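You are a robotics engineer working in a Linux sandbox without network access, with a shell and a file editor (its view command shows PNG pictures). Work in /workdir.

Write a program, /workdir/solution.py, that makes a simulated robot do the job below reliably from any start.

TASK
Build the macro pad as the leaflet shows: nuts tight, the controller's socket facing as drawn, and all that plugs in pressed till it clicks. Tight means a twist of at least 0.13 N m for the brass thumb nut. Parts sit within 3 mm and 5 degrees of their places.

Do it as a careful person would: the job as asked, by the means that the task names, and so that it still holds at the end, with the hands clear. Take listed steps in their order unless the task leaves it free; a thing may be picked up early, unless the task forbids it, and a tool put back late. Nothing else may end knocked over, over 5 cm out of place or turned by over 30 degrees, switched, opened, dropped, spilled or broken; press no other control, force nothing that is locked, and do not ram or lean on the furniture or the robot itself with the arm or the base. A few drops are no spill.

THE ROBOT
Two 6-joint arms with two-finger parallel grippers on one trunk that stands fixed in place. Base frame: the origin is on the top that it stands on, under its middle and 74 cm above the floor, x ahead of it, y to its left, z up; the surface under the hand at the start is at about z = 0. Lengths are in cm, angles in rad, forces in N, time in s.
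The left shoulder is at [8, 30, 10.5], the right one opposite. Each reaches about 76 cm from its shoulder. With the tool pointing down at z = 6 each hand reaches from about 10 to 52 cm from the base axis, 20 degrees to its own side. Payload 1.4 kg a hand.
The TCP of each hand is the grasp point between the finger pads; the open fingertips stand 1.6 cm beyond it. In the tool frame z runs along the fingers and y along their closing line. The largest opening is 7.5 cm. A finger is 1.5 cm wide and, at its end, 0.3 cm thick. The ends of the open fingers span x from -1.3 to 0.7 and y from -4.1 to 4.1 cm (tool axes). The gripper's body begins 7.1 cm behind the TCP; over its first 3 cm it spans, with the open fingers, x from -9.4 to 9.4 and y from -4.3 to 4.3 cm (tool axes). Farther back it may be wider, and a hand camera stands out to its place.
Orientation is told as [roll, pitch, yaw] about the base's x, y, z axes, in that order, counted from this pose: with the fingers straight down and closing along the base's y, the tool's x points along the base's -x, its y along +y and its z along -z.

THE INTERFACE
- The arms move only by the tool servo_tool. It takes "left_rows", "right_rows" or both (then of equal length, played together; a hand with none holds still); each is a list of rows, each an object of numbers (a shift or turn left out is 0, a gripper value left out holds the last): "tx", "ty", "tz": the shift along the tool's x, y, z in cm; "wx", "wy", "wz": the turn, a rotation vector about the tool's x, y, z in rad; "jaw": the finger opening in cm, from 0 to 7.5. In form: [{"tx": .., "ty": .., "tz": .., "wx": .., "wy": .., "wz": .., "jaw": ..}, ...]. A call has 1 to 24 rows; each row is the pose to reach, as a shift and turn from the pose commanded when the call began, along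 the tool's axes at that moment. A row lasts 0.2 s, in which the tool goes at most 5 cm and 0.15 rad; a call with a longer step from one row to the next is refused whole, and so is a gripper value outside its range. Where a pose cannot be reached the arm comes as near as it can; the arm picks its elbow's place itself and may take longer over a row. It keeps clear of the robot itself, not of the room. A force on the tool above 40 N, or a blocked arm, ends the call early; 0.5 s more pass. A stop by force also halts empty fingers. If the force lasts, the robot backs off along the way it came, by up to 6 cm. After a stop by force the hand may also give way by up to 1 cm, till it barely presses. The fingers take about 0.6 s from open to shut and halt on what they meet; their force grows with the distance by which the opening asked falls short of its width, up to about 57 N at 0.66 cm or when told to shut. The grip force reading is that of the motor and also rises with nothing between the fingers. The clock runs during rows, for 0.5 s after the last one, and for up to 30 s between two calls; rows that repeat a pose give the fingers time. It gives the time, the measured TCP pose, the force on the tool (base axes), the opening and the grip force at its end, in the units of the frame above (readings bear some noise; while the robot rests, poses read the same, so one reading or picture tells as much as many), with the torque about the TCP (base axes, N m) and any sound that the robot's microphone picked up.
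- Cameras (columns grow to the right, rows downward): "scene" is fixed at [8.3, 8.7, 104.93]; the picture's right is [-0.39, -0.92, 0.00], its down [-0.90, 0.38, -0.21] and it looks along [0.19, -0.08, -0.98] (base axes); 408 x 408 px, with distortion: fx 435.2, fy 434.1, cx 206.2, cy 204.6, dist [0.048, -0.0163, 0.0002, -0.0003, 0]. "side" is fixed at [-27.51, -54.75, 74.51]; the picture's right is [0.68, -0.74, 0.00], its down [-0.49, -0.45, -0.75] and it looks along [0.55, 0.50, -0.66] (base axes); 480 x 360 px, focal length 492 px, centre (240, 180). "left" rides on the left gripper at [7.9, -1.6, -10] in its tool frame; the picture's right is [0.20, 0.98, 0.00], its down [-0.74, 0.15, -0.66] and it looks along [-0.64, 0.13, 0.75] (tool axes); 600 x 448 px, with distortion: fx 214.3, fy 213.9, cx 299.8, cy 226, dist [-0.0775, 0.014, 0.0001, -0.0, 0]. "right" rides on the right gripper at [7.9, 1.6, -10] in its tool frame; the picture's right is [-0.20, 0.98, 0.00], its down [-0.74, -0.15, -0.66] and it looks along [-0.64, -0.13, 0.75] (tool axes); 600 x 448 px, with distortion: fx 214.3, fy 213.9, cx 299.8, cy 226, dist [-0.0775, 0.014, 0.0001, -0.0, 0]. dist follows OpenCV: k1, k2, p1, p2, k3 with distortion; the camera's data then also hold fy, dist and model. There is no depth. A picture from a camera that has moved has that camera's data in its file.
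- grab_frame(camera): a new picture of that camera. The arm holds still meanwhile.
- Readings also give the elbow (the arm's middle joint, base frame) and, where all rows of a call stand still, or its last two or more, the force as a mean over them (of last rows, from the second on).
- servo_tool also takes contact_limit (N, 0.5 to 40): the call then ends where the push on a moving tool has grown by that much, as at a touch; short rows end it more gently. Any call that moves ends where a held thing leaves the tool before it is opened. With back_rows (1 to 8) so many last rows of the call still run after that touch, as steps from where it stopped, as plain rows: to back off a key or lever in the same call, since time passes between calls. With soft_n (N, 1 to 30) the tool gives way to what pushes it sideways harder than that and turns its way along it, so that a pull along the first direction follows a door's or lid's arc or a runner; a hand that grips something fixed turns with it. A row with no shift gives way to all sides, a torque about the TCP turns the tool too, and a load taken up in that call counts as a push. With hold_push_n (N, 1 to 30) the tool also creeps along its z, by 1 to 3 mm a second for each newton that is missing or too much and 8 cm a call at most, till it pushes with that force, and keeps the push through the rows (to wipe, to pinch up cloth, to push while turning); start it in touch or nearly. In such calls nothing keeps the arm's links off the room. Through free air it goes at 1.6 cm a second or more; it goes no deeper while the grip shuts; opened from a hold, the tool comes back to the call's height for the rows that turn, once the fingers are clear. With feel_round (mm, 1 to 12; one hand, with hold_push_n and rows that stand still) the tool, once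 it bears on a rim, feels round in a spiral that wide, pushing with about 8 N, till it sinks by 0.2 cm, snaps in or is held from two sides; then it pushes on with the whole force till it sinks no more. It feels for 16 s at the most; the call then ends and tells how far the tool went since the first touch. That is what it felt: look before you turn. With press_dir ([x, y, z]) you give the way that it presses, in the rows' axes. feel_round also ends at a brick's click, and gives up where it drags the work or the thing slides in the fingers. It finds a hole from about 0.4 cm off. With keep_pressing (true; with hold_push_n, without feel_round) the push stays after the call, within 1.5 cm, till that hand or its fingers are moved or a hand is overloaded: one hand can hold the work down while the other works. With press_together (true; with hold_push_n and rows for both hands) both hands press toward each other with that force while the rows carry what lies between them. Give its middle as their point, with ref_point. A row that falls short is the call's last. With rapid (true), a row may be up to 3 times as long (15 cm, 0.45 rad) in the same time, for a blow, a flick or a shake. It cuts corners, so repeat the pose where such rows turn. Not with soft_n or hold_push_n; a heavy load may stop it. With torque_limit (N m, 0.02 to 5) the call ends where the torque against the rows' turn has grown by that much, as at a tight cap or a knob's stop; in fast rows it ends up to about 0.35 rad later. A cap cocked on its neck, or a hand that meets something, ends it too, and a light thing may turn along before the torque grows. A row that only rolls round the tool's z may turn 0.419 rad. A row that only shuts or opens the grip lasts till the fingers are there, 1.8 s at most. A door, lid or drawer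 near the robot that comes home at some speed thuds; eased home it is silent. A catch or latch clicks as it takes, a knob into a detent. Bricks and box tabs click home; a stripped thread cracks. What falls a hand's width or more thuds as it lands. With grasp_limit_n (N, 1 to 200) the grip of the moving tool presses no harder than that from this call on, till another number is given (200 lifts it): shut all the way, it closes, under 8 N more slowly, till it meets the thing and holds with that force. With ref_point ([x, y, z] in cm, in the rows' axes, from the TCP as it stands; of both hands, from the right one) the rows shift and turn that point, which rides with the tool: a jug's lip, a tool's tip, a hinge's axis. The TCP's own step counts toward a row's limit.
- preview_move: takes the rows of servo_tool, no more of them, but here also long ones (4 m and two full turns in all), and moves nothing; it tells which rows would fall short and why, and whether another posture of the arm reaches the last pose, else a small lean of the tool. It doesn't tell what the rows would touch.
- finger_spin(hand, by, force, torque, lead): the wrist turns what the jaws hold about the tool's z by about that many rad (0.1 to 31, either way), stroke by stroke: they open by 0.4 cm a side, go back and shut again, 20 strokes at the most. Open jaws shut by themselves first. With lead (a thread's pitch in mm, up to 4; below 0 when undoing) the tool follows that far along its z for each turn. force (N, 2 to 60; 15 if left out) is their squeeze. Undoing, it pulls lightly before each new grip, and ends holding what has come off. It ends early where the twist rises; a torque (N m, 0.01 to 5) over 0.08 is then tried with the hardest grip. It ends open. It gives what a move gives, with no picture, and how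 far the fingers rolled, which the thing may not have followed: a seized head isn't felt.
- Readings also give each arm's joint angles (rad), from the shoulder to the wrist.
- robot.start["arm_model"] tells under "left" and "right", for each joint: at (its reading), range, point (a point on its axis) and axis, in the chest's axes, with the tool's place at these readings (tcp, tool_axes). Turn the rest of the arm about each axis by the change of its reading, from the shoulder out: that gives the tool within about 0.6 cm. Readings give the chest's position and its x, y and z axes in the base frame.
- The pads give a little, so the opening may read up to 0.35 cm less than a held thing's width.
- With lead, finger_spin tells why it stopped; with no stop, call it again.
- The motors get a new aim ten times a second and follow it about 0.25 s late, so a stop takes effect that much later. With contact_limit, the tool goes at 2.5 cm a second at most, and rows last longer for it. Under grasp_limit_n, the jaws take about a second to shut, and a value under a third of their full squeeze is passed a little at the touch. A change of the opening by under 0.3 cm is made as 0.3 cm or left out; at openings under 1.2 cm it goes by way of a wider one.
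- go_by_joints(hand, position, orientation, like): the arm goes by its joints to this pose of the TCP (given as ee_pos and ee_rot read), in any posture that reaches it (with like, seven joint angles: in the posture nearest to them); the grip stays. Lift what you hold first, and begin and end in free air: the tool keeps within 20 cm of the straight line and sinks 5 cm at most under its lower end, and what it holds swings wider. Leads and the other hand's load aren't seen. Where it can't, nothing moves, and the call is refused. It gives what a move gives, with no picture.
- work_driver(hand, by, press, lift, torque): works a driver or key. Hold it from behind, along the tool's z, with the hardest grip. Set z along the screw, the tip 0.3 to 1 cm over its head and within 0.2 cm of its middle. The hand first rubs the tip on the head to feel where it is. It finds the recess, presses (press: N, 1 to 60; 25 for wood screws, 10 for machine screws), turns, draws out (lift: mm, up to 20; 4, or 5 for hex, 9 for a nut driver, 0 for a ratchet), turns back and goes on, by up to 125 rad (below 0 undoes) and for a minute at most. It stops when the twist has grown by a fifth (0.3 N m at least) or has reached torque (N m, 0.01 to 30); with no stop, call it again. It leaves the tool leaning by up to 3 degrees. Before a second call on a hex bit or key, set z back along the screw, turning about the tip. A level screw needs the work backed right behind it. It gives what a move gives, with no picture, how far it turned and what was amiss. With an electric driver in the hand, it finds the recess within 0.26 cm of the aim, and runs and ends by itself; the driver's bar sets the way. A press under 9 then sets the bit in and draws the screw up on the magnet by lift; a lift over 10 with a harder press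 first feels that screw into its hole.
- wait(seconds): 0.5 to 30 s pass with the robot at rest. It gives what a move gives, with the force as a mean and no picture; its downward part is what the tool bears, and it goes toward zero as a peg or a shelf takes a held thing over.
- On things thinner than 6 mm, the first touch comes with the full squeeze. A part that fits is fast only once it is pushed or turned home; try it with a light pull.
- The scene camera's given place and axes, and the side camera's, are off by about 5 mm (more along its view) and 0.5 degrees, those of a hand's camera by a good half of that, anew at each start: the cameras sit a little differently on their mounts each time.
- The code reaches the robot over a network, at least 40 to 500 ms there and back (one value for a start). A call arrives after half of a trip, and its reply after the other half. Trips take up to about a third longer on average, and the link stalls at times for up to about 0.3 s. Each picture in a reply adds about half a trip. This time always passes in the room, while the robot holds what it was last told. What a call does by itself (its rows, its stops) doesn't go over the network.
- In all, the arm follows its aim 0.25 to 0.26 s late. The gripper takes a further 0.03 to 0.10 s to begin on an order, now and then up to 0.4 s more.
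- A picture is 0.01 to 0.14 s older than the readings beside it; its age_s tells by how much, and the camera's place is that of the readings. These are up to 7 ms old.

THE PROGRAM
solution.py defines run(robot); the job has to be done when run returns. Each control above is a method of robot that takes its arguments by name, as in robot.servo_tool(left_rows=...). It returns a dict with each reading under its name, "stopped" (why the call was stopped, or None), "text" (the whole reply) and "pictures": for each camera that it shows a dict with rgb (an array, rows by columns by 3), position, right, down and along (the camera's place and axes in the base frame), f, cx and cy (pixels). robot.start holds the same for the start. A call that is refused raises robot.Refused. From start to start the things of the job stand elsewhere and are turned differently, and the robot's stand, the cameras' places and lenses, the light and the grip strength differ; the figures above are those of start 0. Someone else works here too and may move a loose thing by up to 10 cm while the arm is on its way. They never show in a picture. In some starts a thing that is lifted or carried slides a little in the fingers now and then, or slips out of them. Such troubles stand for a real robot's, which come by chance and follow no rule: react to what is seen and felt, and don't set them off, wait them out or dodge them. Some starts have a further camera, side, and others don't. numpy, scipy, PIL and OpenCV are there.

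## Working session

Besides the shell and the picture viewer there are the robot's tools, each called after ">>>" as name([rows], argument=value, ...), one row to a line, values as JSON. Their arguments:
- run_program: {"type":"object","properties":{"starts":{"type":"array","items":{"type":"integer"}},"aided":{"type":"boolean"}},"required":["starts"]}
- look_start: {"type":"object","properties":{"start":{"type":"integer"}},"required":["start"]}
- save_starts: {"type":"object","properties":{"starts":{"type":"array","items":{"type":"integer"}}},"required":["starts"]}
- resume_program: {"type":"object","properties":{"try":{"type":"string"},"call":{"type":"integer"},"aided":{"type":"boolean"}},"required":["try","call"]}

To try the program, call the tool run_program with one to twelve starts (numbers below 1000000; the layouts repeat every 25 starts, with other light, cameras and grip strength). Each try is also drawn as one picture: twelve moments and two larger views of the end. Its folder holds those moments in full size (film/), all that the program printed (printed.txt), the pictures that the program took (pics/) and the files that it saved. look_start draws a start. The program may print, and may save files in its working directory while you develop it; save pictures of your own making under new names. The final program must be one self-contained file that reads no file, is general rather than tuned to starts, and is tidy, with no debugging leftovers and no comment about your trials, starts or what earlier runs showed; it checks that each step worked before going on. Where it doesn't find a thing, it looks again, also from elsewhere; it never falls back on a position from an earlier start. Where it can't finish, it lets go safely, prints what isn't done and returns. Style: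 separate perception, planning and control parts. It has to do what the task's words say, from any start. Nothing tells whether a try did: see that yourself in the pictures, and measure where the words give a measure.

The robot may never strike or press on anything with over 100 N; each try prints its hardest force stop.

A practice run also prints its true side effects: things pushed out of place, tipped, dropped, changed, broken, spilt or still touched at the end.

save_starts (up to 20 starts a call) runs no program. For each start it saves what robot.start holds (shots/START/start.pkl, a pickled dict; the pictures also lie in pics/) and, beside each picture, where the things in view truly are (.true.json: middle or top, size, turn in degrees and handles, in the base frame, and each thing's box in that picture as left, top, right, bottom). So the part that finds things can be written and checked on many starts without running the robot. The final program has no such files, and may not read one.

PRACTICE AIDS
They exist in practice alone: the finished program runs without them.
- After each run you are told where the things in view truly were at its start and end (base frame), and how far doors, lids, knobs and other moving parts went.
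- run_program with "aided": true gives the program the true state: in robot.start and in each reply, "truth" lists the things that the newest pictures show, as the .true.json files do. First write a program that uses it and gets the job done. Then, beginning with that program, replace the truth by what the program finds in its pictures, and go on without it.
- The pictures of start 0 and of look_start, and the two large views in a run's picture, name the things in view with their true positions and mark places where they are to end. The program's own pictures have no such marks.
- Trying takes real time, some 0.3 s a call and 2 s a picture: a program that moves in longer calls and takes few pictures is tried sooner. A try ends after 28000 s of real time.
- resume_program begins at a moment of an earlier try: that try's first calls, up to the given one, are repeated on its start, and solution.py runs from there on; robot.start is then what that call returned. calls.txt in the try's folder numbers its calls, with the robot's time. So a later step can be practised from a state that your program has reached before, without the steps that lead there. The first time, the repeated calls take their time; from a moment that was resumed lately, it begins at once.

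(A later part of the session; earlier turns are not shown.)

```bash
cd /workdir; cat src/65_handler.py
```

```text
# ================================================================ control: finding, taking and carrying

GENTLE = 7.0     # N with which the fingers first meet a small part
HOVER = 6.5      # the grasp point's height for a close look at a small part


class Handler:
    """Finds things, takes them and puts them down."""

    def __init__(self, robot):
        self.right, self.left = self.arms = Arm(robot, "right"), Arm(robot, "left")
        self.right.other, self.left.other = self.left, self.right
        self.scene = Scene([arm.body for arm in self.arms])
        self.room = Room(self.scene)
        self.planner = Planner(self.room, [arm.body for arm in self.arms])
        self.first_views = [arm.view_of(robot.start["pictures"][arm.side]) for arm in self.arms]
        self.lens = self.first_views[0].lens
        self.tours = itertools.count()

    def arm_with(self, body):
        return next(arm for arm in self.arms if arm.body is body)

    def travel(self, arm, goal, jaw=None):
        way = route(self.room, arm.body, arm.hand, goal, max(arm.opening, jaw or 0), arm.load, arm.other.balls())
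        if way is None:
            raise NoWay("there is no clear way")
        arm.follow(way, jaw, stride=2.4 if isinstance(arm.thing, Part) else 4.2)

    def park(self, arm):
        hand = self.room.parking(arm.body)
        if arm.miss(hand) > 4:
            self.travel(arm, hand, WIDE_OPEN)

    def look(self, arm):
        """A new view, from which the scene and the pose of what the hand holds are brought up to date."""
        view = arm.look()
        if arm.thing:
            seen = in_hand(view, arm.thing, view.hand @ arm.held)
            view.shows_load = seen is not None
            if view.shows_load:
                arm.held = inverse(view.hand) @ seen
            view.mask_solid(carry(view.hand @ arm.held, arm.thing.corners))
        self.scene.add(view)
        return view

    def tour(self, look, near=None, views=()):
        """Views of the kit's part of the table, or of what is near a place, taken with both hands in turn."""
        survey, views = Survey(self.room, self.lens, next(self.tours), near), list(views)
        for view in views:
            survey.add(view)
        for arm, most in ((self.left, 5), (self.right, 11)):
            if survey.concerns(arm.body):
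                if arm is self.right or not views:
                    self.park(arm.other)
                for _ in range(most):
                    way = survey.next_way(arm.body, arm.hand, arm.other.balls())
                    if way is None:
                        break
                    arm.follow(way, WIDE_OPEN)
                    views.append(look(arm))
                    survey.add(views[-1])
        return views

    def survey(self):
        """The first look round, which also calibrates the arms."""
        def look(arm):
            views.append(arm.look())
            self.scene.table_end = table_end(views) + doubt
            return views[-1]

        views, doubt = list(self.first_views), 2.5
        self.scene.table_end = table_end(views) + doubt
        self.scene.calibrate(self.tour(look, views=views))

    def locate(self, thing):
        """A thing's pose; if that is not known, the thing is sought, first near where it was."""
        scene, near = self.scene, self.scene.last_seen.get(thing)
        if scene.whereabouts(thing) is None and near is not None:
            scene.search(thing, scene.views[-1:], near)
            if scene.whereabouts(thing) is None:
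                scene.search(thing, self.tour(self.look, near), near)
        if scene.whereabouts(thing) is None:
            scene.search(thing, self.tour(self.look), None)
        if scene.whereabouts(thing) is None:
            raise Trouble(f"the {thing.name} is not to be seen")
        return scene.whereabouts(thing)

    def close_on(self, arm, thing, frame, grasp, rise):
        """Brings the open fingers down round a thing from a little above it and shuts them; gives its pose in the hand."""
        hand, near = (frame @ shifted(z=height) @ grasp.hand for height in (0, rise))
        arm.follow([near], stride=2.0)
        arm.settle(near, 0.1)
        if arm.miss(near) > 0.5:
            raise Trouble(f"the hand does not get to the {thing.name}")
        if abs(arm.opening - grasp.opening) > 0.3:
            arm.set_jaw(grasp.opening)
        arm.grasp = grasp
        arm.follow([hand], stride=0.7)
        for allowed in (1.0, 0.45, 0.45):
            if arm.hand[2, 3] > hand[2, 3] + allowed:
                raise Trouble(f"something beside the {thing.name} is in the fingers' way")
            arm.settle(hand, 0.12 if grasp.touching else 0.09, tries=1)
        if grasp.touching:
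            arm.press(2)
        if thing not in LAYERS:
            arm.set_jaw(0, grasp_limit_n=GENTLE)
        arm.set_jaw(0, grasp_limit_n=grasp.force)
        if not arm.grips():
            raise Trouble(f"the fingers have missed the {thing.name}")
        held = inverse(grasp.hand)
        held[[0, 2], 3] = (inverse(arm.hand) @ frame)[[0, 2], 3]
        return held

    def take(self, thing, frame, move):
        """Takes a thing as a move says; gives the arm, or None if the thing is not as the move supposed."""
        arm, grasp = self.arm_with(move.body), move.grasp
        self.park(arm.other)
        hand, opening = frame @ grasp.hand, grasp.first.opening
        try:
            self.travel(arm, self.room.above(arm.body, hand, CRUISE if thing in LAYERS else HOVER, opening), opening)
        except NoWay:
            self.planner.tried += [hand, hand]
            return None
        frame = self.scene.confirm(thing, frame, self.look(arm))
        if frame is None:
            return None
        descent = [frame @ shifted(z=height) @ grasp.first.hand for height in (2.6, 1.4, 0)]
        if not arm.may_follow(descent):
            self.planner.tried += [frame @ grasp.hand] * 3
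            return None
        self.planner.tried.append(frame @ grasp.hand)
        self.scene.unsteady.add(thing.whole)
        arm.grasp = grasp.first
        arm.follow(descent[:1], stride=2.5)
        held = self.close_on(arm, thing, frame, grasp.first, 1.4)
        on_flange = grasp.fitting and thing in SWITCHES.values() and arm.opening > grasp.width + 0.06
        if grasp.first is not grasp or on_flange:
            frame = levelled(arm.hand @ held, 0.22 * on_flange)
            arm.set_jaw(opening, grasp_limit_n=HARDEST)
            held = self.close_on(arm, thing, frame, grasp, 0.7)
        arm.thing, arm.held = thing, held
        self.scene.lose(thing, frame)
        arm.follow([shifted(z=height) @ arm.hand for height in (0.6, 1.6, 3.4)], stride=1.0)
        self.look(arm)
        return arm

    def let_go(self, arm):
        """Opens the fingers and draws the hand straight up."""
        grasp, arm.thing = arm.grasp, None
        if arm.opening < grasp.opening - 0.1 or arm.squeeze > 3:
            arm.set_jaw(min(max(grasp.opening, arm.opening + 0.5), WIDE_OPEN), grasp_limit_n=HARDEST)
        arm.grasp, clear = None, shifted(z=2.5) @ arm.hand
        arm.follow([clear, self.room.above(arm.body, clear, HOVER, arm.opening)], stride=2.0)

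    def put_down(self, arm, place):
        thing, hand = arm.thing, place @ inverse(arm.held)
        self.planner.shunned.append(hand)
        self.travel(arm, shifted(z=3.5) @ hand)
        arm.settle(shifted(z=1.6) @ hand, 0.3, 9.0)
        arm.follow([shifted(z=0.3) @ hand], stride=0.7)
        arm.press(2)
        self.planner.shunned.pop()
        self.scene.expect(thing, levelled(arm.hand @ arm.held, place[2, 3]))
        self.let_go(arm)
        self.look(arm)

    def put_aside(self, thing, frame, move):
        if move is None:
            raise Trouble(f"there is no way to move the {thing.name}")
        arm = self.take(thing, frame, move)
        if arm:
            self.put_down(arm, move.target)

    def uncover(self, thing):
        """A thing's pose, once it is upright and no loose plate lies on it."""
        for _ in range(6):
            frame, hindrance = self.locate(thing), self.scene.hindrance(thing)
            if hindrance is None:
                return frame
            frame = self.uncover(hindrance) if thing in LAYERS else frame
            self.put_aside(hindrance, frame, self.planner.clearing(hindrance, frame))
        raise Trouble(f"the {thing.name} is not free to be taken")

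    def fetch(self, thing, landings):
        """Takes a thing so that it can go to one of its landings, by way of the table if need be; gives arm and landing."""
        for _ in range(6):
            frame = self.uncover(thing)
            move, final = self.planner.next_move(thing, frame, landings)
            arm = self.take(thing, frame, move) if final else self.put_aside(thing, frame, move)
            if arm:
                return arm, move.target
        raise Trouble(f"the {thing.name} could not be taken")

    def recover(self):
        """Leaves both hands empty and clear of the table, whatever they were doing."""
        for arm in self.arms:
            if arm.thing and arm.grips():
                frame, hold = arm.hand @ arm.held, copy.copy(arm.grasp)
                hold.hand = inverse(arm.held)
                move = self.planner.onto_table(arm.thing, frame, [Move(0, arm.body, hold, None)], lambda place: True)
                self.put_down(arm, move.target if move else self.scene.last_seen[arm.thing.whole])
            elif arm.grasp:
                if arm.thing:
                    self.scene.last_seen[arm.thing.whole] = arm.hand @ arm.held
                self.let_go(arm)
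                self.look(arm)
```

```bash
cd /workdir; cat src/70_job.py
```

```text
# ================================================================ control: the job

TOUCH, FIRM = 4.0, 9.0               # N with which a part is set on its seat, and worked into its mouth
SINK = 0.5                           # how far below a seat's rim the hand aims, to rest on it as lightly
PLUG_FORCES = (14.0, 22.0, 30.0)
SPIN_JAW, NUT_TIPS = 1.4, 2.6        # the fingers' opening for running a nut down, and their ends' height meanwhile
SNUG, TIGHT = 0.08, 0.21             # N m
ATTEMPTS = 5


class Fitter:
    """Feels a small part that an arm holds into its seat."""

    def __init__(self, handler, arm, seat, target):
        self.handler, self.arm, self.seat, self.target = handler, arm, seat, target
        self.pad, self.clicks = handler.scene.pad, arm.clicks
        self.heights = []      # at which the part has come to rest on the rim

    def offset(self):
        """Where the part is from its seat, in the pad's axes."""
        return carry(inverse(self.pad), (self.arm.hand @ self.arm.held)[:3, 3]) - self.seat.place

    def hand_at(self, across, height, yaw):
        return self.pad @ shifted(*across, height) @ self.target @ flat_pose(yaw=yaw) @ inverse(self.arm.held)

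    def clicked(self):
        return self.arm.clicks > self.clicks

    def depth(self):
        """How far the part is below the rim."""
        return max(self.seat.rim, np.median(self.heights)) - self.offset()[2]

    def sunk(self):
        return self.clicked() or self.depth() > min(0.6 * self.seat.drop, 0.28)

    def touch_rim(self, across, yaw):
        """Sets the part down a little beside its seat, where its height is known, and so finds how it lies in the hand."""
        arm, seat = self.arm, self.seat
        clear = PAD_TOP + 0.7 - seat.place[2]
        self.handler.travel(arm, self.hand_at(across, clear, yaw))
        self.pad = see_pad(self.handler.scene, self.handler.look(arm))
        arm.settle(self.hand_at(across, clear - 0.5, yaw), 0.12, 7.0)
        arm.follow([self.hand_at(across, seat.rim + 0.3, yaw)], stride=0.7)
        arm.press(TOUCH)
        self.pad = see_pad(self.handler.scene, self.handler.look(arm))
        error = self.offset()[2] - seat.rim
        if not (seat.drop > 0.5 and error < -0.35):
            ray = arm.held[:3, 3] - arm.body.camera_in_hand()[:3, 3]
            arm.held = shifted(*ray * error / ray[2]) @ arm.held
        self.heights = [seat.rim]

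    def work_in(self):
        """Coaxes a part that has caught in its seat's mouth to sink."""
        if self.seat.part is KNOB:
            self.arm.nudge(list(disc(0.45, 0)[::3]) + [(0, 0, 0)])
        elif self.depth() > 0.07:
            self.arm.press(FIRM, twist=0.07)
            if not self.sunk():
                self.arm.press(TOUCH)

    def seek(self, search, hops):
        """Hops about the seat till the part sinks into it; False if it does not."""
        arm, lift = self.arm, 0.4 + min(self.seat.drop, 0.6)
        aim, lags = np.zeros(2), []      # how far the hand's aim has been shifted, and how the part stood from that
        for _ in range(hops):
            if self.sunk():
                break
            search.missed(self.offset()[:2])
            lags.append(self.offset()[:2] - aim)
            shift = search.best() - np.mean(lags[1:][-3:] or lags, 0) - aim
            aim, across = aim + shift, self.pad[:2, :2] @ shift
            arm.nudge([(0, 0, SINK + lift)] + [(*across, z) for z in (SINK + lift, SINK + lift - 0.1, SINK, SINK / 2, 0, 0)])
            if self.depth() < 0.07:
                self.heights.append(self.offset()[2])
            if not self.sunk():
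                self.work_in()
        return self.sunk()

    def press(self):
        """Presses ever harder till there is a click, and eases off."""
        for force in PLUG_FORCES:
            if not self.clicked():
                self.arm.press(force)
        self.arm.press(2)

    def press_home(self):
        """Presses the part till it clicks, and lets it go; False, with the part in the hand again, if it does not click.

        A part that is askew in the fingers jams or pops out again, so then it is pressed on its top.
        """
        arm, part, grasp, frame = self.arm, self.seat.part, self.arm.grasp, levelled(self.arm.hand @ self.arm.held, 0)
        self.press()
        self.handler.let_go(arm)
        if not self.clicked():
            frame = shifted(z=self.seat.place[2] + self.seat.rim - self.seat.drop) @ frame
            above = tool_pose(carry(frame, [0, 0, part.top + FINGERTIP + 0.4]), yaw_of(frame) + grasp.yaw)
            arm.set_jaw(0.6)
            arm.settle(above, 0.08, tries=4)
            self.press()
            arm.follow([shifted(z=0.6) @ above])
        if not self.clicked():
            arm.thing, arm.held = part, self.handler.close_on(arm, part, frame, grasp, part.top + 0.3)
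        return self.clicked()


def see_pad(scene, view, strictly=False):
    """The pad's frame as a view shows it; strictly, None unless the view shows it well."""
    pad, good = scene.pad_in(view)
    if pad is None:
        raise Trouble("the pad is not where it was")
    return pad if good or not strictly else None


class Builder:
    """The leaflet's steps."""

    def __init__(self, robot):
        self.handler = Handler(robot)
        self.scene, self.planner = self.handler.scene, self.handler.planner
        self.finds = collections.defaultdict(list)      # layer: how far from their places its seats were found

    def steps(self):
        steps = [("look round", self.handler.survey, ()), ("set up the base", self.set_up_base, ())]
        steps += [(f"lay the {plate.name}", self.lay, (plate,)) for plate in LAYERS[1:]]
        steps.append(("look for the small parts", self.take_stock, ()))
        for which, seat in zip(("first", "second"), NUT_SEATS):
            steps += [(f"start the {which} nut", self.start_nut, (seat,)), (f"tighten the {which} nut", self.tighten, (seat,))]
        return steps + [(f"plug in the {seat.part.name}", self.plug, (seat,)) for seat in PLUG_SEATS]

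    def pad(self):
        self.handler.locate(self.scene.top)
        return self.scene.pad

    def set_up_base(self):
        """Leaves the base where it stands if the hands can work there, and moves it if not."""
        for _ in range(4):
            base = self.handler.uncover(BASE)
            move = self.planner.resiting(base)
            if move is None:
                return self.scene.note_top(BASE, base, self.planner.pad_on(base))
            self.handler.put_aside(BASE, base, move)
        raise Trouble("there is no place for the base")

    def take_stock(self):
        self.scene.take_stock(self.handler.tour(self.handler.look))

    def look_past(self, arm, target):
        """The pad's frame, seen from beside it, since the plate in the hand would hide it."""
        hand = self.scene.pad @ target @ inverse(arm.held)
        for spot in self.planner.viewpoints(arm.body, self.handler.lens, arm.opening, arm.thing, arm.held, hand)[:3]:
            self.handler.travel(arm, spot)
            pad = see_pad(self.scene, self.handler.look(arm), strictly=True)
            if pad is not None:
                return pad
        self.scene.lose(self.scene.top, self.scene.marks[self.scene.top].frame)
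        raise Trouble("the pad is not to be seen past the plate")

    def is_threaded(self, arm):
        """Whether a view shows both holes of the plate in the hand below the posts' tops."""
        view = self.handler.look(arm)
        holes = carry(view.hand @ arm.held, [(u, 0, -arm.thing.thickness) for u in (-POST_U, POST_U)])
        return view.shows_load and holes[:, 2].max() < POST_TOP - 0.35

    def thread(self, arm, target, across):
        """Lowers the plate in the hand over the posts; gives the pad's frame, or None if the plate stays on top of them."""
        plate, pad = arm.thing, self.look_past(arm, target)
        hand = pad @ shifted(*across, POST_TOP - LAYER_TOP[plate] + plate.thickness) @ target @ inverse(arm.held)
        arm.follow([raised(arm.body, hand, 7.5), shifted(z=1.0) @ hand], stride=2.0)
        arm.settle(shifted(z=0.6) @ hand, 0.12, 9.0)
        arm.follow([shifted(z=-SINK) @ hand], stride=0.4)
        for turn in (1, -1):
            if arm.hand[2, 3] > hand[2, 3] - 0.25:
                arm.nudge(spiral(0.18, 0.45, 3 * turn))
        if arm.hand[2, 3] < hand[2, 3] - 0.15:
            arm.nudge([(0, 0, -0.2), (0, 0, -0.4)])
            for _ in range(2):
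                if self.is_threaded(arm):
                    return pad
                arm.nudge(spiral(0.2, 0.5, 3))
        arm.follow([shifted(z=2.0) @ arm.hand], stride=1.0)
        return None

    def lower(self, plate):
        """Fetches a plate and lets it down over the posts; False if it is not seen to lie flat there."""
        arm, target = self.handler.fetch(plate, self.planner.stack_landings(plate, self.pad()))
        for across in ((0, 0), (0, 0), (0.2, 0), (-0.2, 0), (0, 0.2), (0, -0.2)):
            pad = self.thread(arm, target, across)
            if pad is not None or norm(turn_vector(arm.grasp.hand @ arm.held)) > 0.2:
                break
        if pad is None:
            raise Trouble(f"the {plate.name} does not go over the posts")
        tips = carry(arm.hand, fingertips(arm.opening))[:, 2].min()
        room = min(tips - LAYER_TOP[self.scene.top], (arm.hand @ arm.held)[2, 3] - LAYER_TOP[plate]) - 0.1
        if room > 0.15:
            arm.follow([shifted(z=-room) @ arm.hand], stride=0.5)
        self.scene.last_seen[plate] = pad @ target
        self.handler.let_go(arm)
        return self.scene.note_laid(plate, pad @ target, pad, self.handler.look(arm))

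    def lay(self, plate):
        pad, frame = self.pad(), self.handler.locate(plate)
        home = turned_like(plate, pad @ shifted(z=LAYER_TOP[plate]), frame)
        if lies_at(frame, home):
            self.scene.note_top(plate, frame, pad)
        elif not self.lower(plate):
            raise Trouble(f"the {plate.name} does not lie flat on the stack")

    def insert(self, seat, finish):
        """Brings a part into the mouth of its seat, and has the work finished from there."""
        arm, target = self.handler.fetch(seat.part, self.planner.seat_landings(seat, self.pad()))
        fitter, finds = Fitter(self.handler, arm, seat, target), self.finds[seat.layer]
        middle = np.sum(finds + [(0, 0)], 0) / (len(finds) + 1)
        for side, yaw in ((1, 0.0), (-1, 0.035), (1, -0.035)):
            fitter.touch_rim(middle + [0, 0.35 * side], yaw)
            if fitter.seek(SeatSearch(middle), 14):
                found = fitter.offset()[:2]
                if finish(fitter):
                    return finds.append(found)
        raise Trouble(f"the {seat.part.name} does not go into its seat")

    def plug(self, seat):
        self.insert(seat, Fitter.press_home)

    def start_nut(self, seat):
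        def screw_on(fitter):
            arm = fitter.arm
            low, _ = self.planner.stroke(arm.body, seat, fitter.pad)
            arm.press(TOUCH)
            arm.twirl(arm.hand[:3, 3], low, None, 0.14, hold_push_n=TOUCH)
            self.handler.let_go(arm)
            return True

        self.insert(seat, screw_on)

    def reach_nut(self, arm, seat, yaw):
        """Sets the open fingers round a nut on its post; gives the grasp point's place."""
        tips = [seat.place[0], 0, NUT_TIPS + FINGERTIP]
        self.handler.travel(arm, tool_pose(carry(self.scene.pad, tips) + 2.2 * UP, yaw), NUT_OPENING)
        place = carry(see_pad(self.scene, self.handler.look(arm)), tips)
        arm.settle(tool_pose(place + 1.7 * UP, yaw), 0.15)
        arm.follow([tool_pose(place, yaw)], stride=0.7)
        return place

    def tighten(self, seat):
        """Runs a nut down in quick strokes, then pulls it tight in slow ones with the hardest grip."""
        pad = self.pad()
        arm = min(self.handler.arms, key=lambda arm: min(self.planner.approaches(arm.body, seat, pad), default=(math.inf,))[0]
                  + 0.02 * distance(arm.hand, pad))
        low, high = self.planner.stroke(arm.body, seat, pad)
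        self.handler.park(arm.other)
        snug, pulls = False, 0
        for stroke in range(int(75 / (high - low))):
            if stroke % 6 == 0:
                place = self.reach_nut(arm, seat, high)
            arm.settle(tool_pose(place, high), tries=2)
            if snug:
                arm.set_jaw(0)
                snug = arm.twirl(arm.hand[:3, 3], high - 1.1, None, 0.05, torque_limit=TIGHT)
                pulls = pulls + 1 if snug else 0
            else:
                snug = arm.twirl(place, low, SPIN_JAW, 0.36, rapid=True, torque_limit=SNUG)
            arm.set_jaw(NUT_OPENING)
            if pulls == 2:
                return arm.follow([shifted(z=2.5) @ arm.hand])
            arm.twirl(place, high, None, 0.36, rapid=True)
        raise Trouble("the nut does not get tight")

    def attempt(self, step, arguments):
        """Does a step, clearing up and trying again after a trouble; gives the last trouble if it never works."""
        trouble = None
        for _ in range(ATTEMPTS):
            try:
                self.handler.recover()
                step(*arguments)
                return None
            except Trouble as latest:
                trouble = latest
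        return trouble

    def withdraw(self):
        for arm in self.handler.arms:
            self.handler.park(arm)


def run(robot):
    builder = Builder(robot)
    steps = builder.steps()
    for index, (name, step, arguments) in enumerate(steps):
        trouble = builder.attempt(step, arguments)
        if trouble:
            print(f"Could not {name}: {trouble}.")
            print("Not done:", "; ".join(name for name, _, _ in steps[index:]))
            break
    else:
        print("The macro pad is built.")
    trouble = builder.attempt(builder.withdraw, ())
    if trouble:
        print(f"Could not withdraw the hands: {trouble}.")
```

```bash
cd /workdir; cat tmp/exp4.py; grep -nE "take|NEAR|veto|preview|TROUBLE" runs/040_start4/log.txt | cut -c1-260 | head -40; echo; grep -nE "take|NEAR|veto|preview|TROUBLE" runs/040_start9/log.txt | cut -c1-260 | head -30
```

```text
def run(robot):
  spy = Spy(robot); start = int(os.getcwd().split('start')[-1].split('/')[0]); OPT['limit'] = 700
  try:
    D.B = B = Builder(spy); H = B.handler; H.survey(); S = B.scene
    def tilt(part):
        n = TN.get(part.name, part.name.replace(' switch', ' key switch')); return [(t['centre'], t['tilt']) for t in D.truth if n in t['name']]
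    near = [p for p in PARTS if S.whereabouts(p) is not None and min(norm(S.whereabouts(p)[:2, 3] - a.body.chain.foot) for a in H.arms) < 10.5]
    for part in near:
        for _ in range(5):
            try:
                H.recover(); f = H.locate(part)
                if min(norm(f[:2, 3] - a.body.chain.foot) for a in H.arms) > 12: P('NEAR OK', part.name); break
                H.put_aside(part, f, B.planner.aside(part, f, lambda p: True))
            except Trouble: pass
    rng = np.random.default_rng(start); cs = list(KEY_U); rng.shuffle(cs)
    for part, ang in [(DISPLAY, .6), (SWITCHES[cs[0]], 1.25), (CAPS[cs[1]], 1.25), (DISPLAY, .6), (SWITCHES[cs[2]], 1.25), (CAPS[cs[3]], 1.25)]:
        try:
            H.recover(); f = S.whereabouts(part)
            if f is None: continue
            gs = [Grasp([0, 0, .3 + .3 * ang], y, s * ang / 2, 2 * part.half_sizes[1] - .12, 1.1, 0, fitting=False) for y in ALONG for s in (1, -1)]
            old = G['part_grasps']; G['part_grasps'] = lambda p: gs
            try: ms = B.planner.ranked(part, f, lambda b, g: [(0, None)])
            finally: G['part_grasps'] = old
            if not ms or ms[0].cost > 4.5: continue
            m = ms[0]; s = np.sign(m.grasp.hand[0, 2]); part.righting = shifted(z=.75) @ pose(rotation([0, s * ang, 0])) @ shifted(z=-.55)
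            try: m = B.planner.onto_table(part, f, [m], lambda p: True)
            finally: part.righting = np.eye(4)
            if m is None: continue
            H.put_aside(part, f, m); P('TIPPED', part.name, tilt(part))
            f = H.uncover(part); P('RIGHTED', part.name, tilt(part))
        except Trouble: pass
  except BaseException: P('EXCEPTION', traceback.format_exc()[-600:])
  finally: P('end real', time.time() - D.t0)
5:  59.9 c33 take knob [ 11.61 -35.15   0.  ] y0 t0.0 right cost 3.2 yaw -90 at [ 0.   -0.61  1.96] pitch 23 fit=False touch=False
8:  73.5 c37    preview right hand would fall short: row 1, 2, 3 (row 1: the arm would meet the robot's body; short by 1.2 cm and 0.0 rad; no clear posture reaches the last pose from here)
9:  73.5 c37 take knob [ 11.73 -35.21   0.  ] y-3 t0.0 right cost 5.8 yaw -90 at [ 0.   -0.82  1.93] pitch 32 fit=False touch=False
11:  75.6 c40    preview right hand would fall short: row 1, 2, 3 (row 1: the arm would meet the robot's body; short by 1.5 cm and 0.0 rad; no clear posture reaches the last pose from here)
12:  75.6 c40 take knob [ 11.67 -35.24   0.  ] y-1 t0.0 right cost 4.8 yaw -60 at [ 0.5  -0.87  1.88] pitch 40 fit=False touch=False
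14:  83.2 c43    preview right hand would fall short: row 1, 2, 3 (row 1: the arm would meet the robot's body; short by 0.5 cm and 0.0 rad; another posture of the arm reaches the last pose)
15:  83.2 c43 take knob [ 11.67 -35.19   0.  ] y2 t0.0 right cost 9.2 yaw -105 at [-0.21 -0.79  1.93] pitch 32 fit=False touch=False
21: 128.8 c69 take knob [ 11.59 -35.15   0.  ] y-3 t0.0 right cost 9.2 yaw -90 at [ 0.   -1.    1.88] pitch 40 fit=False touch=False
24: 142.3 c73    preview right hand would fall short: row 1, 2, 3 (row 1: the arm would meet the robot's body; short by 1.7 cm and 0.0 rad; no clear posture reaches the last pose from here)
25: 142.3 c73 take red keycap [ 10.39 -20.61   0.  ] y30 t0.0 right cost 1.2 yaw 0 at [0.   0.   1.91] pitch 0 fit=True touch=False
29: 156.8 c85   taken w1.67 gf53.3 F[-0.7, 0.8, -0.7] held [-0.1   0.01  0.02  0.   -0.   -0.  ] true-bel [0.07 0.16 0.01] dy-0 tilt0
33: 165.5 c92 NEAR OK red keycap
34: 165.5 c92 take display [ 45.75 -55.68   0.  ] y35 t0.0 right cost 0.9 yaw 0 at [-0.46  0.    1.97] pitch 17 fit=False touch=False
38: 183.6 c107   taken w2.87 gf48.7 F[-1.7, 2.0, -0.4] held [0.05 0.   0.2  0.   0.   0.  ] true-bel [-0.17  0.04  0.  ] dy-1 tilt5
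43: 192.7 c114 take display#0 [ 32.07 -60.89   0.  ] y63 t0.0 right cost 0.0 yaw 180 at [ 0.49 -0.    1.85] pitch 22 fit=False touch=False
46: 211.1 c129   taken w2.91 gf48.7 F[-1.5, 1.1, -0.7] held [ 0.04 -0.    0.12  0.    0.    0.  ] true-bel [-0.29 -0.02 -0.12] dy0 tilt45
51: 220.7 c136 take blue switch [ 31.07 -30.08   0.  ] y65 t0.0 right cost 1.9 yaw 0 at [-0.91  0.    1.94] pitch 36 fit=False touch=False
55: 237.5 c150   taken w1.45 gf48.3 F[1.3, 0.1, -0.8] held [-0.28  0.   -0.23  0.   -0.   -0.  ] true-bel [0.1  0.37 0.05] dy1 tilt1
60: 247.3 c157 take blue switch#0 [ 31.97 -24.82   0.  ] y96 t0.0 right cost 0.3 yaw 0 at [0.83 0.   1.9 ] pitch 34 fit=False touch=False
63: 257.6 c167   taken w1.45 gf46.4 F[0.1, 0.0, 0.2] held [0.06 0.   0.2  0.   0.   0.  ] true-bel [0.04 0.29 0.05] dy1 tilt74
68: 267.2 c174 take red keycap [ 15.95 -10.95   0.  ] y30 t0.0 right cost 1.9 yaw 0 at [-0.91  0.    1.94] pitch 36 fit=False touch=False
72: 285.0 c190   taken w1.67 gf47.3 F[0.2, 0.3, -1.2] held [ 0.13  0.    0.04 -0.    0.    0.  ] true-bel [0.06 0.17 0.07] dy1 tilt1
77: 294.7 c197 take red keycap#1 [ 11.29 -14.12   0.  ] y-60 t0.0 right cost 0.0 yaw 180 at [ 0.77 -0.    1.78] pitch 34 fit=False touch=False
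79: 300.4 c199 take red keycap#1 [ 11.24 -14.11   0.  ] y30 t0.0 right cost 0.7 yaw 0 at [0.63 0.   1.81] pitch 28 fit=False touch=False
82: 317.7 c213   taken w1.72 gf53.1 F[0.5, 0.2, 0.0] held [ 0.   -0.    0.07 -0.   -0.    0.  ] true-bel [0.01 0.21 0.02] dy179 tilt174
86: 328.1 c220 take red keycap#0 [ 16.12 -10.82   0.  ] y28 t0.0 right cost 0.9 yaw 0 at [0.77 0.   1.99] pitch 34 fit=False touch=False
89: 344.0 c234   taken w1.68 gf53.3 F[0.0, -1.3, -1.2] held [ 0.05  0.   -0.1   0.    0.    0.  ] true-bel [ 0.06  0.1  -0.03] dy-173 tilt108
94: 353.5 c241 take display [ 20.14 -51.02   0.  ] y63 t0.0 right cost 0.9 yaw 0 at [0.46 0.   1.97] pitch 17 fit=False touch=False
98: 369.6 c254   taken w2.87 gf50.2 F[-0.6, -0.5, -1.1] held [ 0.37 -0.   -0.08  0.    0.   -0.  ] true-bel [-0.18  0.17  0.04] dy-1 tilt3
103: 379.6 c261 take display#0 [  7.63 -52.84   0.  ] y-177 t0.0 right cost 0.0 yaw 0 at [0.49 0.   1.85] pitch 22 fit=False touch=False
106: 397.5 c276   taken w2.87 gf51.0 F[0.1, -0.7, -0.4] held [ 0.04 -0.09  0.12  0.    0.   -0.  ] true-bel [ 0.11  0.13 -0.15] dy180 tilt44
111: 406.7 c283 take yellow switch [ 12.24 -56.55   0.  ] y-35 t0.0 right cost 1.9 yaw 0 at [-0.91  0.    1.94] pitch 36 fit=False touch=False
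115: 420.1 c293   taken w1.45 gf52.8 F[-0.8, 0.3, -0.3] held [-0.01  0.    0.02  0.    0.    0.  ] true-bel [-0.04  0.16  0.03] dy-3 tilt0
120: 430.1 c300 take yellow switch#0 [  8.14 -53.06   0.  ] y-45 t0.0 right cost 1.0 yaw 0 at [0.69 0.   1.98] pitch 28 fit=False touch=False
122: 432.7 c302 take yellow switch#0 [  8.19 -53.12   0.  ] y138 t0.0 right cost 0.0 yaw 180 at [ 0.83 -0.    1.9 ] pitch 34 fit=False touch=False
127: 445.2 c308 take yellow switch#0 [  8.17 -53.07   0.  ] y147 t0.0 right cost 0.0 yaw 180 at [ 0.83 -0.    1.9 ] pitch 34 fit=False touch=False
132: 456.6 c314 take yellow switch#0 [  8.16 -53.15   0.  ] y134 t0.0 right cost 0.0 yaw 180 at [ 0.83 -0.    1.9 ] pitch 34 fit=False touch=False
137: 467.3 c320 take yellow switch#0 [  8.19 -53.2    0.  ] y134 t0.0 right cost 0.0 yaw 180 at [ 0.83 -0.    1.9 ] pitch 34 fit=False touch=False

5:  71.3 c34 take red switch [ 11.72 -25.54   0.  ] y17 t0.0 left cost 5.3 yaw 225 at [0.71 0.71 1.88] pitch 40 fit=False touch=False
9:  97.9 c41    preview left hand would fall short: row 1, 2, 3 (row 1: the arm would meet the other arm; short by 5.2 cm and 0.0 rad; no clear posture reaches the last pose from here)
23: 109.7 c54 TROUBLE the arm did not get there ['_run_code', '<module>', 'put_aside', 'take', 'follow']
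25: 110.9 c56 take red switch [ 11.64 -25.51   0.  ] y17 t0.0 right cost 4.4 yaw 0 at [1.   0.   1.88] pitch 40 fit=False touch=False
27: 126.8 c60 take red switch [ 16.49 -30.14   0.  ] y35 t0.0 right cost 1.0 yaw -90 at [ 0.   -0.31  1.94] pitch 11 fit=False touch=False
29: 131.1 c62 NEAR OK red switch
30: 131.1 c62 take blue switch [ 13.46 -36.44   0.  ] y4 t0.0 right cost 1.0 yaw -90 at [ 0.   -0.31  1.94] pitch 11 fit=False touch=False
32: 134.2 c65    preview right hand would fall short: row 2, 3 (row 2: the arm would meet the robot's body; short by 0.9 cm and 0.0 rad; no clear posture reaches the last pose from here; it does with the tool turned by [-0.017, 0.262, 0.017] rad about the base
33: 134.2 c65 take blue switch [ 13.37 -36.57   0.  ] y5 t0.0 right cost 4.2 yaw -90 at [0.  0.  2.4] pitch 0 fit=True touch=False
35: 136.3 c68    preview right hand would fall short: row 3 (row 3: the arm would meet the robot's body; short by 1.6 cm and 0.0 rad; no clear posture reaches the last pose from here; it does with the tool turned by [-0.017, 0.262, -0.035] rad about the base a
36: 136.3 c68 take blue switch [ 13.41 -36.64   0.  ] y93 t0.0 right cost 5.0 yaw 225 at [-0.58 -0.58  1.93] pitch 32 fit=False touch=False
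38: 140.5 c71    preview right hand would fall short: row 1, 2, 3 (row 1: the arm would meet the robot's body; short by 0.4 cm and 0.0 rad; no clear posture reaches the last pose from here; it does with the tool turned by [-0.017, 0.244, 0.07] rad about the ba
39: 140.5 c71 take blue switch [ 13.23 -36.48   0.  ] y5 t0.0 right cost 5.6 yaw 225 at [-0.58 -0.58  1.93] pitch 32 fit=False touch=False
42: 145.9 c74    preview right hand would fall short: row 1, 2, 3 (row 1: the arm would meet the robot's body; short by 3.7 cm and 0.017 rad; no clear posture reaches the last pose from here)
43: 145.9 c74 take blue switch [ 13.47 -36.49   0.  ] y95 t0.0 right cost 5.7 yaw -45 at [ 0.58 -0.58  1.93] pitch 32 fit=False touch=False
45: 154.5 c78    preview right hand would fall short: row 1, 2, 3 (row 1: the arm would meet the robot's body; short by 1.1 cm and 0.0 rad; another posture of the arm reaches the last pose)
46: 154.5 c78 take red keycap [13.5  -8.31  0.  ] y14 t0.0 right cost 1.9 yaw 0 at [-0.91  0.    1.94] pitch 36 fit=False touch=False
50: 170.8 c92   taken w1.65 gf56.9 F[-0.6, -0.7, -0.2] held [-0.02 -0.01  0.06 -0.    0.    0.  ] true-bel [ 0.1  -0.2   0.01] dy-0 tilt0
55: 180.9 c99 take red keycap#0 [ 16.65 -12.83   0.  ] y15 t0.0 left cost 0.2 yaw 0 at [0.77 0.   1.99] pitch 34 fit=False touch=False
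60: 206.0 c109 take red keycap#0 [ 16.65 -12.86   0.  ] y13 t0.0 left cost 0.4 yaw 0 at [0.77 0.   1.99] pitch 34 fit=False touch=False
63: 231.3 c127   taken w1.68 gf57.1 F[-0.8, 0.1, 0.1] held [-0.01  0.    0.13  0.    0.    0.  ] true-bel [ 0.24 -0.18 -0.03] dy-97 tilt108
68: 241.6 c134 take green switch [29.76 -5.72  0.  ] y24 t0.0 right cost 1.9 yaw 0 at [-0.91  0.    1.94] pitch 36 fit=False touch=False
72: 260.1 c146   taken w1.45 gf47.8 F[0.1, 1.0, -0.4] held [-0.02  0.    0.13  0.    0.    0.  ] true-bel [ 0.27 -0.    0.1 ] dy-0 tilt2
77: 270.7 c153 take green switch#0 [ 16.25 -13.03   0.  ] y-9 t0.0 right cost 0.0 yaw 0 at [0.83 0.   1.9 ] pitch 34 fit=False touch=False
80: 281.9 c163   taken w1.45 gf57.0 F[-0.1, 0.0, -1.1] held [0.02 0.   0.05 0.   0.   0.  ] true-bel [ 0.54 -0.17  0.03] dy179 tilt74
98: 300.5 c180 take yellow keycap [12.66  3.01  0.  ] y-8 t0.0 right cost 2.1 yaw 180 at [ 0.91 -0.    1.94] pitch 36 fit=False touch=False
102: 321.4 c197   taken w1.68 gf50.2 F[0.4, -0.5, -1.8] held [-0.46  0.07  0.01  0.    0.    0.  ] true-bel [ 0.54 -0.13  0.15] dy1 tilt0
107: 335.5 c205 take yellow keycap#1 [17.42  8.12  0.  ] y-129 t0.0 left cost 2.7 yaw 0 at [0.63 0.   1.81] pitch 28 fit=False touch=False
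109: 347.8 c209 take yellow keycap#1 [22.26 19.64  0.  ] y30 t0.0 left cost 9.5 yaw 0 at [0.63 0.   1.81] pitch 28 fit=False touch=False
111: 355.6 c211 take yellow keycap#1 [17.5   8.22  0.  ] y52 t0.0 left cost 0.0 yaw 180 at [ 0.77 -0.    1.78] pitch 34 fit=False touch=False
```

```bash
cd /workdir; cat src/20_kinematics.py; cat src/50_room.py
```

```text
# ================================================================ arm model

JOINTS = [0, 1, 3, 4, 5, 6]      # the third of the seven readings is a dummy


def angle_about(axis, start, end):
    start, end = start - axis * (axis @ start), end - axis * (axis @ end)
    return math.atan2(axis @ cross(start, end), start @ end)


class Chain:
    """Forward and inverse kinematics of one arm as its motors tell them."""

    def __init__(self, model, chest):
        self.rest = np.array(model["at"])[JOINTS]
        self.limits = np.array(model["range"])[JOINTS]
        self.axes = unit(np.array(model["axis"])[JOINTS])
        self.points = np.array(model["point"])[JOINTS] + chest
        axes = Rotation.from_matrix(np.array(model["tool_axes"]).T).as_matrix()
        self.tool = pose(axes, np.array(model["tcp"]) + chest)
        self.wrist = self.points[5] + self.axes[5] * (self.axes[5] @ (self.points[4] - self.points[5]))
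        self.foot = self.points[0][:2]

    def forward(self, joints):
        """The tool's pose, and each joint's axis and a point on it."""
        frame, axes, points = np.eye(4), [], []
        for axis, point, angle in zip(self.axes, self.points, joints - self.rest):
            axes.append(frame[:3, :3] @ axis)
            points.append(carry(frame, point))
            turn = rotation(axis * angle)
            frame = frame @ pose(turn, point - turn @ point)
        return frame @ self.tool, np.array(axes), np.array(points)

    def solve(self, target, stretch=False):
        """The elbow-up joint angles for a tool pose, limits aside; if it is too far, None or a stretched arm."""
        swing, hinge, _, _, nod, roll = self.axes
        base, shoulder, elbow, knuckle = self.points[:4]
        motion = target @ inverse(self.tool)
        wrist = carry(motion, self.wrist)
        q1 = angle_about(swing, self.wrist - base, wrist - base)
        back = rotation(-q1 * swing)
        wrist, turn = base + back @ (wrist - base), back @ motion[:3, :3]
        side = hinge @ cross(nod, roll)
        q5 = (math.asin(np.clip(hinge @ turn @ roll, -1, 1)) - math.asin(hinge @ roll)) * np.sign(side)
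        pitch = angle_about(hinge, rotation(q5 * nod) @ roll, turn @ roll)
        q6 = angle_about(roll, nod, rotation(-q5 * nod) @ rotation(-pitch * hinge) @ turn @ nod)
        span = wrist + rotation(pitch * hinge) @ (knuckle - self.wrist) - shoulder
        upper, fore = elbow - shoulder, knuckle - elbow
        cosine = (span @ span - upper @ upper - fore @ fore) / (2 * norm(upper) * norm(fore))
        if abs(cosine) > 1 and not stretch:
            return None
        q3 = math.acos(np.clip(cosine, -1, 1)) - angle_about(hinge, upper, fore)
        q2 = angle_about(hinge, upper + rotation(q3 * hinge) @ fore, span)
        joints = self.rest + [q1, q2, q3, pitch - q2 - q3, q5, q6]
        joints[[0, 5]] = wrapped(joints[[0, 5]])
        return joints

    def slack(self, joints):
        """How far each joint is from the nearer end of its range."""
        return np.minimum(joints - self.limits[:, 0], self.limits[:, 1] - joints)


class Body:
    """Where a hand and its camera truly are: the motors' readings with the errors found in pictures.

    The errors are, six numbers each: the readings' origin, the joints' zeros, the joints' sag and
    the camera's mount.
    """

    SPREAD = np.r_[[1.5] * 3, [0.02] * 3, [0.02] * 3, 0.06, 0.04, 0.05, [0.005] * 6, [0.05] * 3, [0.005] * 3]
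    MASSES = (1.0, 1.0, 0.5, 0.9)     # upper arm, forearm, wrist, hand (kg, roughly)

    def __init__(self, side, start):
        self.side = side
        self.chain = Chain(start["arm_model"][side], np.array(start["chest position"]))
        picture = start["pictures"][side]
        axes = Rotation.from_matrix(np.c_[picture["right"], picture["down"], picture["along"]])
        self.mount = inverse(read_pose(start, side)) @ pose(axes.as_matrix(), picture["position"])
        self.errors = np.zeros(len(self.SPREAD))

    def loads(self, joints):
        """The weight's torque on each joint (N m)."""
        tool, axes, points = self.chain.forward(joints)
        middles = [(points[1] + points[2]) / 2, (points[2] + points[3]) / 2, points[4], carry(tool, [-3, 0, -10])]
        torques = np.zeros(6)
        for last, middle, mass in zip((1, 2, 4, 5), middles, self.MASSES):
            torques[:last + 1] += (np.cross(middle - points, -UP * mass * 0.098) * axes).sum(1)[:last + 1]
        return torques

    def _origin(self):
        foot = shifted(*self.chain.foot)
        return foot @ twisted(self.errors[:6]) @ inverse(foot)

    def camera_in_hand(self):
        return twisted(self.errors[18:]) @ self.mount

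    def joints(self, reading):
        """The true joint angles at a reading of the tool's pose."""
        joints = self.chain.solve(self._origin() @ reading, stretch=True)
        return joints + self.errors[6:12] + self.errors[12:18] * self.loads(joints)

    def hand(self, reading):
        """The hand's true pose at a reading of the tool's pose."""
        return self.chain.forward(self.joints(reading))[0]

    def reading_for(self, hand):
        """What the tool's pose reads when the hand has this true pose."""
        joints = self.chain.solve(hand, stretch=True) - self.errors[6:12]
        unloaded = joints - self.errors[12:18] * self.loads(joints)
        unloaded = joints - self.errors[12:18] * self.loads(unloaded)
        return inverse(self._origin()) @ self.chain.forward(unloaded)[0]

    def slack(self, joints):
        """How far each joint is from the nearer end of its range, truly or by its reading."""
        true, read = self.chain.slack(joints), joints - self.errors[6:12]
        if true.min() < 0.35:
            read = read - self.errors[12:18] * self.loads(joints)
        return np.minimum(true, self.chain.slack(read))

    def posture(self, hand, least_slack=0.04):
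        """The true joint angles for a pose of the hand; None if it is out of reach."""
        joints = self.chain.solve(hand)
        return joints if joints is not None and self.slack(joints).min() > least_slack else None

    def leaning(self, hand, most=0.9):
        """The pose with the fingers leant outward as little as is needed to reach it with ease; None if that won't do."""
        outward, best, ease = unit(hand[:2, 3] - self.chain.foot), None, 0.02
        for lean in np.arange(0, most + 0.01, 0.05):
            leant = pose(rotation(lean * np.array([outward[1], -outward[0], 0])) @ hand[:3, :3], hand[:3, 3])
            joints = self.chain.solve(leant)
            slack = -1.0 if joints is None else self.slack(joints).min()
            if slack > 0.06:
                return leant
            if slack > ease + 0.005:
                best, ease = leant, slack
        return best

    def arm_balls(self, joints):
        """Balls (x, y, z, radius) that fill the arm from its foot to its forearm."""
        _, _, points = self.chain.forward(joints)
        foot = np.r_[self.chain.foot, 3.0]
        links = ((foot, points[1], 3, 4.4), (points[1], points[2], 8, 3.8), (points[2], points[3], 8, 3.8))
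        return np.array([np.r_[a + (b - a) * share, radius] for a, b, count, radius in links
                         for share in np.linspace(0, 1, count)])

    def hand_balls(self, joints):
        """Balls that fill the wrist, the gripper's body and the camera."""
        tool, _, points = self.chain.forward(joints)
        lens, motor = self.mount[:3, 3], points[4] + 2.0 * unit(points[4] - carry(tool, [-4.4, 0, -16.6]))
        local = [(x, y, -8.7, 2.0) for x in (-7.6, -4.4, -1.2) for y in (-3, 0, 3)] + [(-4.4, 0, z, 3.6) for z in (-12, -16)]
        local += [(*(lens + [0.3, 0, -0.8]), 2.0), (4, lens[1], -12.5, 1.6), (1, lens[1], -14, 1.6)]
        local = np.array(local, float)
        local[:, :3] = carry(tool, local[:, :3])
        return np.vstack([local, np.r_[points[4], 4.2], np.r_[motor, 3.6], np.r_[points[3], 4.2], np.r_[(points[3] + points[4]) / 2, 4.2]])

    def error_twists(self, reading):
        """How each error moves the camera: one column each, a shift at the origin and a turn."""
        joints = self.joints(reading)
        tool, axes, points = self.chain.forward(joints)
        hinges = np.vstack([np.cross(points, axes).T, axes.T])
        return np.hstack([adjoint(shifted(*self.chain.foot)), hinges, hinges * self.loads(joints), adjoint(tool)])


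def read_pose(reply, side):
    turn = Rotation.from_euler("xyz", reply[side + "_ee_rot"]).as_matrix()
    return pose(turn @ TOOL_DOWN, reply[side + "_ee_pos"])


# ================================================================ planning: ways through the air

# The trunk between the arms, as balls (x, y, z, radius).
MAST = np.array([(0, 0, 0, 6.2), (0, 0, 3.5, 6.2), (0, 0, 8, 4.8), (0, 0, 12, 3.8)]
                + [(-0.25 * (z - 12), 0, z, 3.4) for z in range(16, 50, 4)], float)
BENCH_GAPS = (2.6, 4.4)           # from the table's right edge to the bench beside it: at the near end, and farther on
BENCH_PIPE = (3.7, 8.3, 1.1)      # a pipe along the bench: gap, z, radius
LEAFLET_SLOPE = 1.08
CRUISE = 8.6          # the grasp point's height between places
DETOURS = ((), (30.0,), (22.0,), (26.0, 0.8), (32.0, 0.4), (20.0, 0.4))      # inner radius, fan
NO_LOAD = np.zeros((0, 4))


def ball_gaps(first, second):
    return np.linalg.norm(first[:, None, :3] - second[:, :3], axis=-1) - first[:, None, 3] - second[:, 3]


def carry_balls(frame, balls):
    return np.c_[carry(frame, balls[:, :3]), balls[:, 3]]


def finger_balls(opening):
    slices = ((0, 0.2, 1.0, 0.6), (-0.7, 0.3, -0.5, 1.3), (-1.2, 0.6, -2.5, 1.7), (-3, 0.8, -4, 1.8),
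              (-0.8, 1.0, -5.5, 1.7), (-4.6, 1.0, -5.7, 1.7))
    return np.array([(x, side * (opening / 2 + y), z, radius) for x, y, z, radius in slices for side in (-1, 1)])


class Room:
    """What the arms have to keep clear of."""

    def __init__(self, scene):
        self.scene = scene

    def margin(self, balls):
        """The least gap between these balls and the furniture, the leaflets and the trunk."""
        x, y, z, radius = balls.T
        beyond = self.scene.table_end - y
        gaps = [np.interp(x, (10, 14), BENCH_GAPS) - beyond - radius, ball_gaps(balls, MAST),
                np.hypot(BENCH_PIPE[0] - beyond, BENCH_PIPE[1] - z) - BENCH_PIPE[2] - radius]
        if x.max() > 35:
            feet, places = self.scene.leaflets.T[:, :, None]
            front = (feet - x) * math.sin(LEAFLET_SLOPE) + z * math.cos(LEAFLET_SLOPE)
            gaps.append(np.hypot(np.maximum(front, 0), np.maximum(np.abs(y - places) - 1, 0)) - radius)
        return min(gap.min() for gap in gaps)

    def headroom(self, balls):
        """The least gap between these balls and the things on the table."""
        low = balls[balls[:, 2] - balls[:, 3] < 6]
        return (low[:, 2] - low[:, 3] - np.maximum(self.scene.heights(low[:, :3], 1.5), 1.2)).min() if len(low) else math.inf

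    def clearance(self, body, hand, opening=WIDE_OPEN, load=NO_LOAD, others=NO_LOAD):
        """The least gap of an arm with its hand at this pose to the room, to itself and to other balls."""
        joints = body.posture(hand, 0.015)
        if joints is None:
            return -math.inf
        links, gripper = body.arm_balls(joints), body.hand_balls(joints)
        moving = np.vstack([gripper[:-2], carry_balls(hand, np.vstack([finger_balls(opening), load]))])
        whole = np.vstack([moving, gripper[-2:], links[11:]])
        return min(self.margin(whole), self.headroom(gripper), ball_gaps(moving, links[:10]).min() - 0.5,
                   ball_gaps(whole, others).min(initial=99) - 1.0)

    def above(self, body, hand, height, *bulk):
        """A pose over another at about this height: straight above it if that is clear, else a little aside."""
        def worth(option):
            return min(self.clearance(body, option, *bulk), 1.5) - 0.15 * distance(option, hand) - 0.3 * max(height - option[2, 3], 0)

        straight = raised(body, hand, height)
        if worth(straight) > 1.0:
            return straight
        aside = [raised(body, shifted(*shift) @ hand, height) for reach in (2.5, 5.0) for shift in disc(reach, 0)[::3]]
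        return max([straight] + aside, key=worth)

    def parking(self, body):
        """Where a hand waits."""
        for bearing in np.sign(body.chain.foot[1]) * np.radians([45, 30, 15, 0]):
            hand = tool_pose([*(body.chain.foot + 22 * np.array([math.cos(bearing), math.sin(bearing)])), 11], bearing)
            if self.clearance(body, hand) > 3.5:
                break
        return hand


def raised(body, hand, height):
    """The pose above another at this height; where the arm can't get there, as high as it can."""
    for level in np.arange(height, hand[2, 3], -1.0):
        higher = body.leaning(shifted(z=level - hand[2, 3]) @ hand, 0.2)
        if higher is not None:
            return higher
    return hand


def sweep(body, start, end, inner=None, fan=math.pi):
    """Poses from one pose to another round the arm's foot, by way of an inner radius within a fan if one is given."""
    def polar(hand):
        away = hand[:2, 3] - body.chain.foot
        bearing = math.atan2(away[1], away[0])
        return np.array([norm(away), bearing, hand[2, 3], wrapped(hand_yaw(hand) - bearing)])

    marks = [polar(start), polar(end)]
    leans = [pose(rotation(-UP * hand_yaw(hand)) @ hand[:3, :3]) for hand in (start, end)]
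    if inner is not None:
        marks[1:1] = [np.r_[inner, np.clip(mark[1], -fan, fan), max(mark[2], CRUISE), mark[3]] for mark in marks]
    legs = [max(math.hypot(b[0] - a[0], (b[1] - a[1]) * max(a[0], b[0]), b[2] - a[2]) / 4.0,
                abs(b[1] + b[3] - a[1] - a[3]) / 0.135, abs(b[3] - a[3]) / 0.2, 1e-3) for a, b in zip(marks, marks[1:])]
    count = math.ceil(max(sum(legs), norm(turn_vector(inverse(leans[0]) @ leans[1])) / 0.1))
    stations, path = np.cumsum([0] + legs) / sum(legs), []
    for share in np.arange(1, count) / count:
        reach, bearing, height, turn = (np.interp(share, stations, values) for values in np.array(marks).T)
        spot = body.chain.foot + reach * np.array([math.cos(bearing), math.sin(bearing)])
        hand = flat_pose(*spot, height, bearing + turn) @ blend(*leans, share)
        leant = body.leaning(hand)
        path.append(hand if leant is None else leant)
    return path + [end]


def route(room, body, start, goal, opening=WIDE_OPEN, load=NO_LOAD, others=NO_LOAD):
    """Poses that lead up from the start, across and down to the goal; None if no way is clear."""
    def clear(hand):
        return room.clearance(body, hand, opening, load, others)

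    def sag(hand):
        return CRUISE - 3.6 - carry(hand, load[:, :3])[:, 2].min(initial=99)

    if clear(goal) < -0.5:
        return None
    first, last = (room.above(body, hand, CRUISE, opening, load, others) for hand in (start, goal))
    wanted, least = min(2.0, clear(first), clear(last)) - 0.4, min(0.0, clear(first), clear(last)) - 0.3
    ways = []
    for detour in DETOURS:
        path = sweep(body, first, last, *detour)
        gap = min(clear(hand) for hand in path)
        droop = max(map(sag, path)) - max(sag(first), sag(last), 0)
        if gap > least and droop < 1.6:
            ways.append((max(wanted - gap, droop), [first] + path + [goal]))
            if ways[-1][0] <= 0:
                break
    return min(ways, key=lambda way: way[0], default=(0, None))[1]


class Survey:
    """Chooses the places to look from, so that the table is seen twice and from many postures."""

    GOOD = 4.5      # pixels per cm
    LEAST_GAIN = {"left": 4, "right": 14}      # cells

    def __init__(self, room, lens, variant, near=None):
        self.room, self.lens, self.variant, self.grid = room, lens, variant, Grid(2.0)
        self.points = self.grid.points(0.5)
        x, y = self.grid.x, self.grid.y
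        wanted = (x > 1) & (x < 54) & (y < min(28, room.scene.kit_end)) if near is None else np.hypot(x - near[0, 3], y - near[1, 3]) < 13
        wanted &= np.hypot(x, y) > 7
        self.wanted = {"left": wanted & (y > -6), "right": wanted & (y < 8)}
        self.seen = np.zeros(self.grid.shape)
        self.candidates, self.rolls = {}, {"left": [], "right": []}

    def concerns(self, body):
        return self.wanted[body.side].sum() > 20

    def _cover(self, camera, clear):
        pixels = self.lens.project(carry(inverse(camera), self.points))
        steep = camera[2, 3] / np.linalg.norm(self.points - camera[:3, 3], axis=-1)
        return clear(pixels) & (level_sharpness(self.lens, camera, self.points) * steep > self.GOOD)

    def add(self, view):
        self.rolls[view.body.side].append(view.body.joints(view.reading)[5])
        self.seen += self._cover(view.camera, lambda pixels: view.shows(pixels, 12))

    def _prepare(self, body):
        free = cv2.erode(beside_gripper(self.lens, body, WIDE_OPEN), np.ones((25, 25)), borderValue=0)
        found = []
        for reach, bearing, turn, pitch in itertools.product(
                (17, 25, 33, 39), np.radians(np.arange(-100, 101, 20) + 7 * self.variant % 20), (-1.7, -0.85, 0, 0.85, 1.7), (0.25, 0)):
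            spot = body.chain.foot + reach * np.array([math.cos(bearing), math.sin(bearing)])
            hand = tool_pose([*spot, 11.5], bearing + turn, pitch)
            joints = body.posture(hand, 0.06)
            if joints is not None:
                cover = self._cover(hand @ body.camera_in_hand(),
                                    lambda pixels: sample(free, pixels, cv2.INTER_NEAREST, cv2.BORDER_CONSTANT) > 0)
                found.append((hand, joints, cover))
        return found

    def next_way(self, body, start, others):
        """The way to the pose that shows most of the wanted cells still unseen; None if none is worth it."""
        if body.side not in self.candidates:
            self.candidates[body.side] = self._prepare(body)
        need = np.select([self.seen == 0, self.seen == 1], [1.0, 0.3]) * self.wanted[body.side]
        need *= self.grid.y > self.room.scene.table_end
        options, here = self.candidates[body.side], body.chain.solve(start, stretch=True)
        gains = np.array([need[cover].sum() for _, _, cover in options])
        effort = np.array([1 + 0.12 * np.abs(joints - here).max()
                           + 0.3 * (np.abs(self.rolls[body.side] - joints[5]) < 0.6).sum() for _, joints, _ in options])
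        for index in np.argsort(-gains / effort):
            hand = options[index][0]
            if gains[index] >= self.LEAST_GAIN[body.side] and self.room.clearance(body, hand, others=others) > 3.5:
                way = route(self.room, body, start, hand, others=others)
                if way is not None:
                    del options[index]
                    return way
        return None
```

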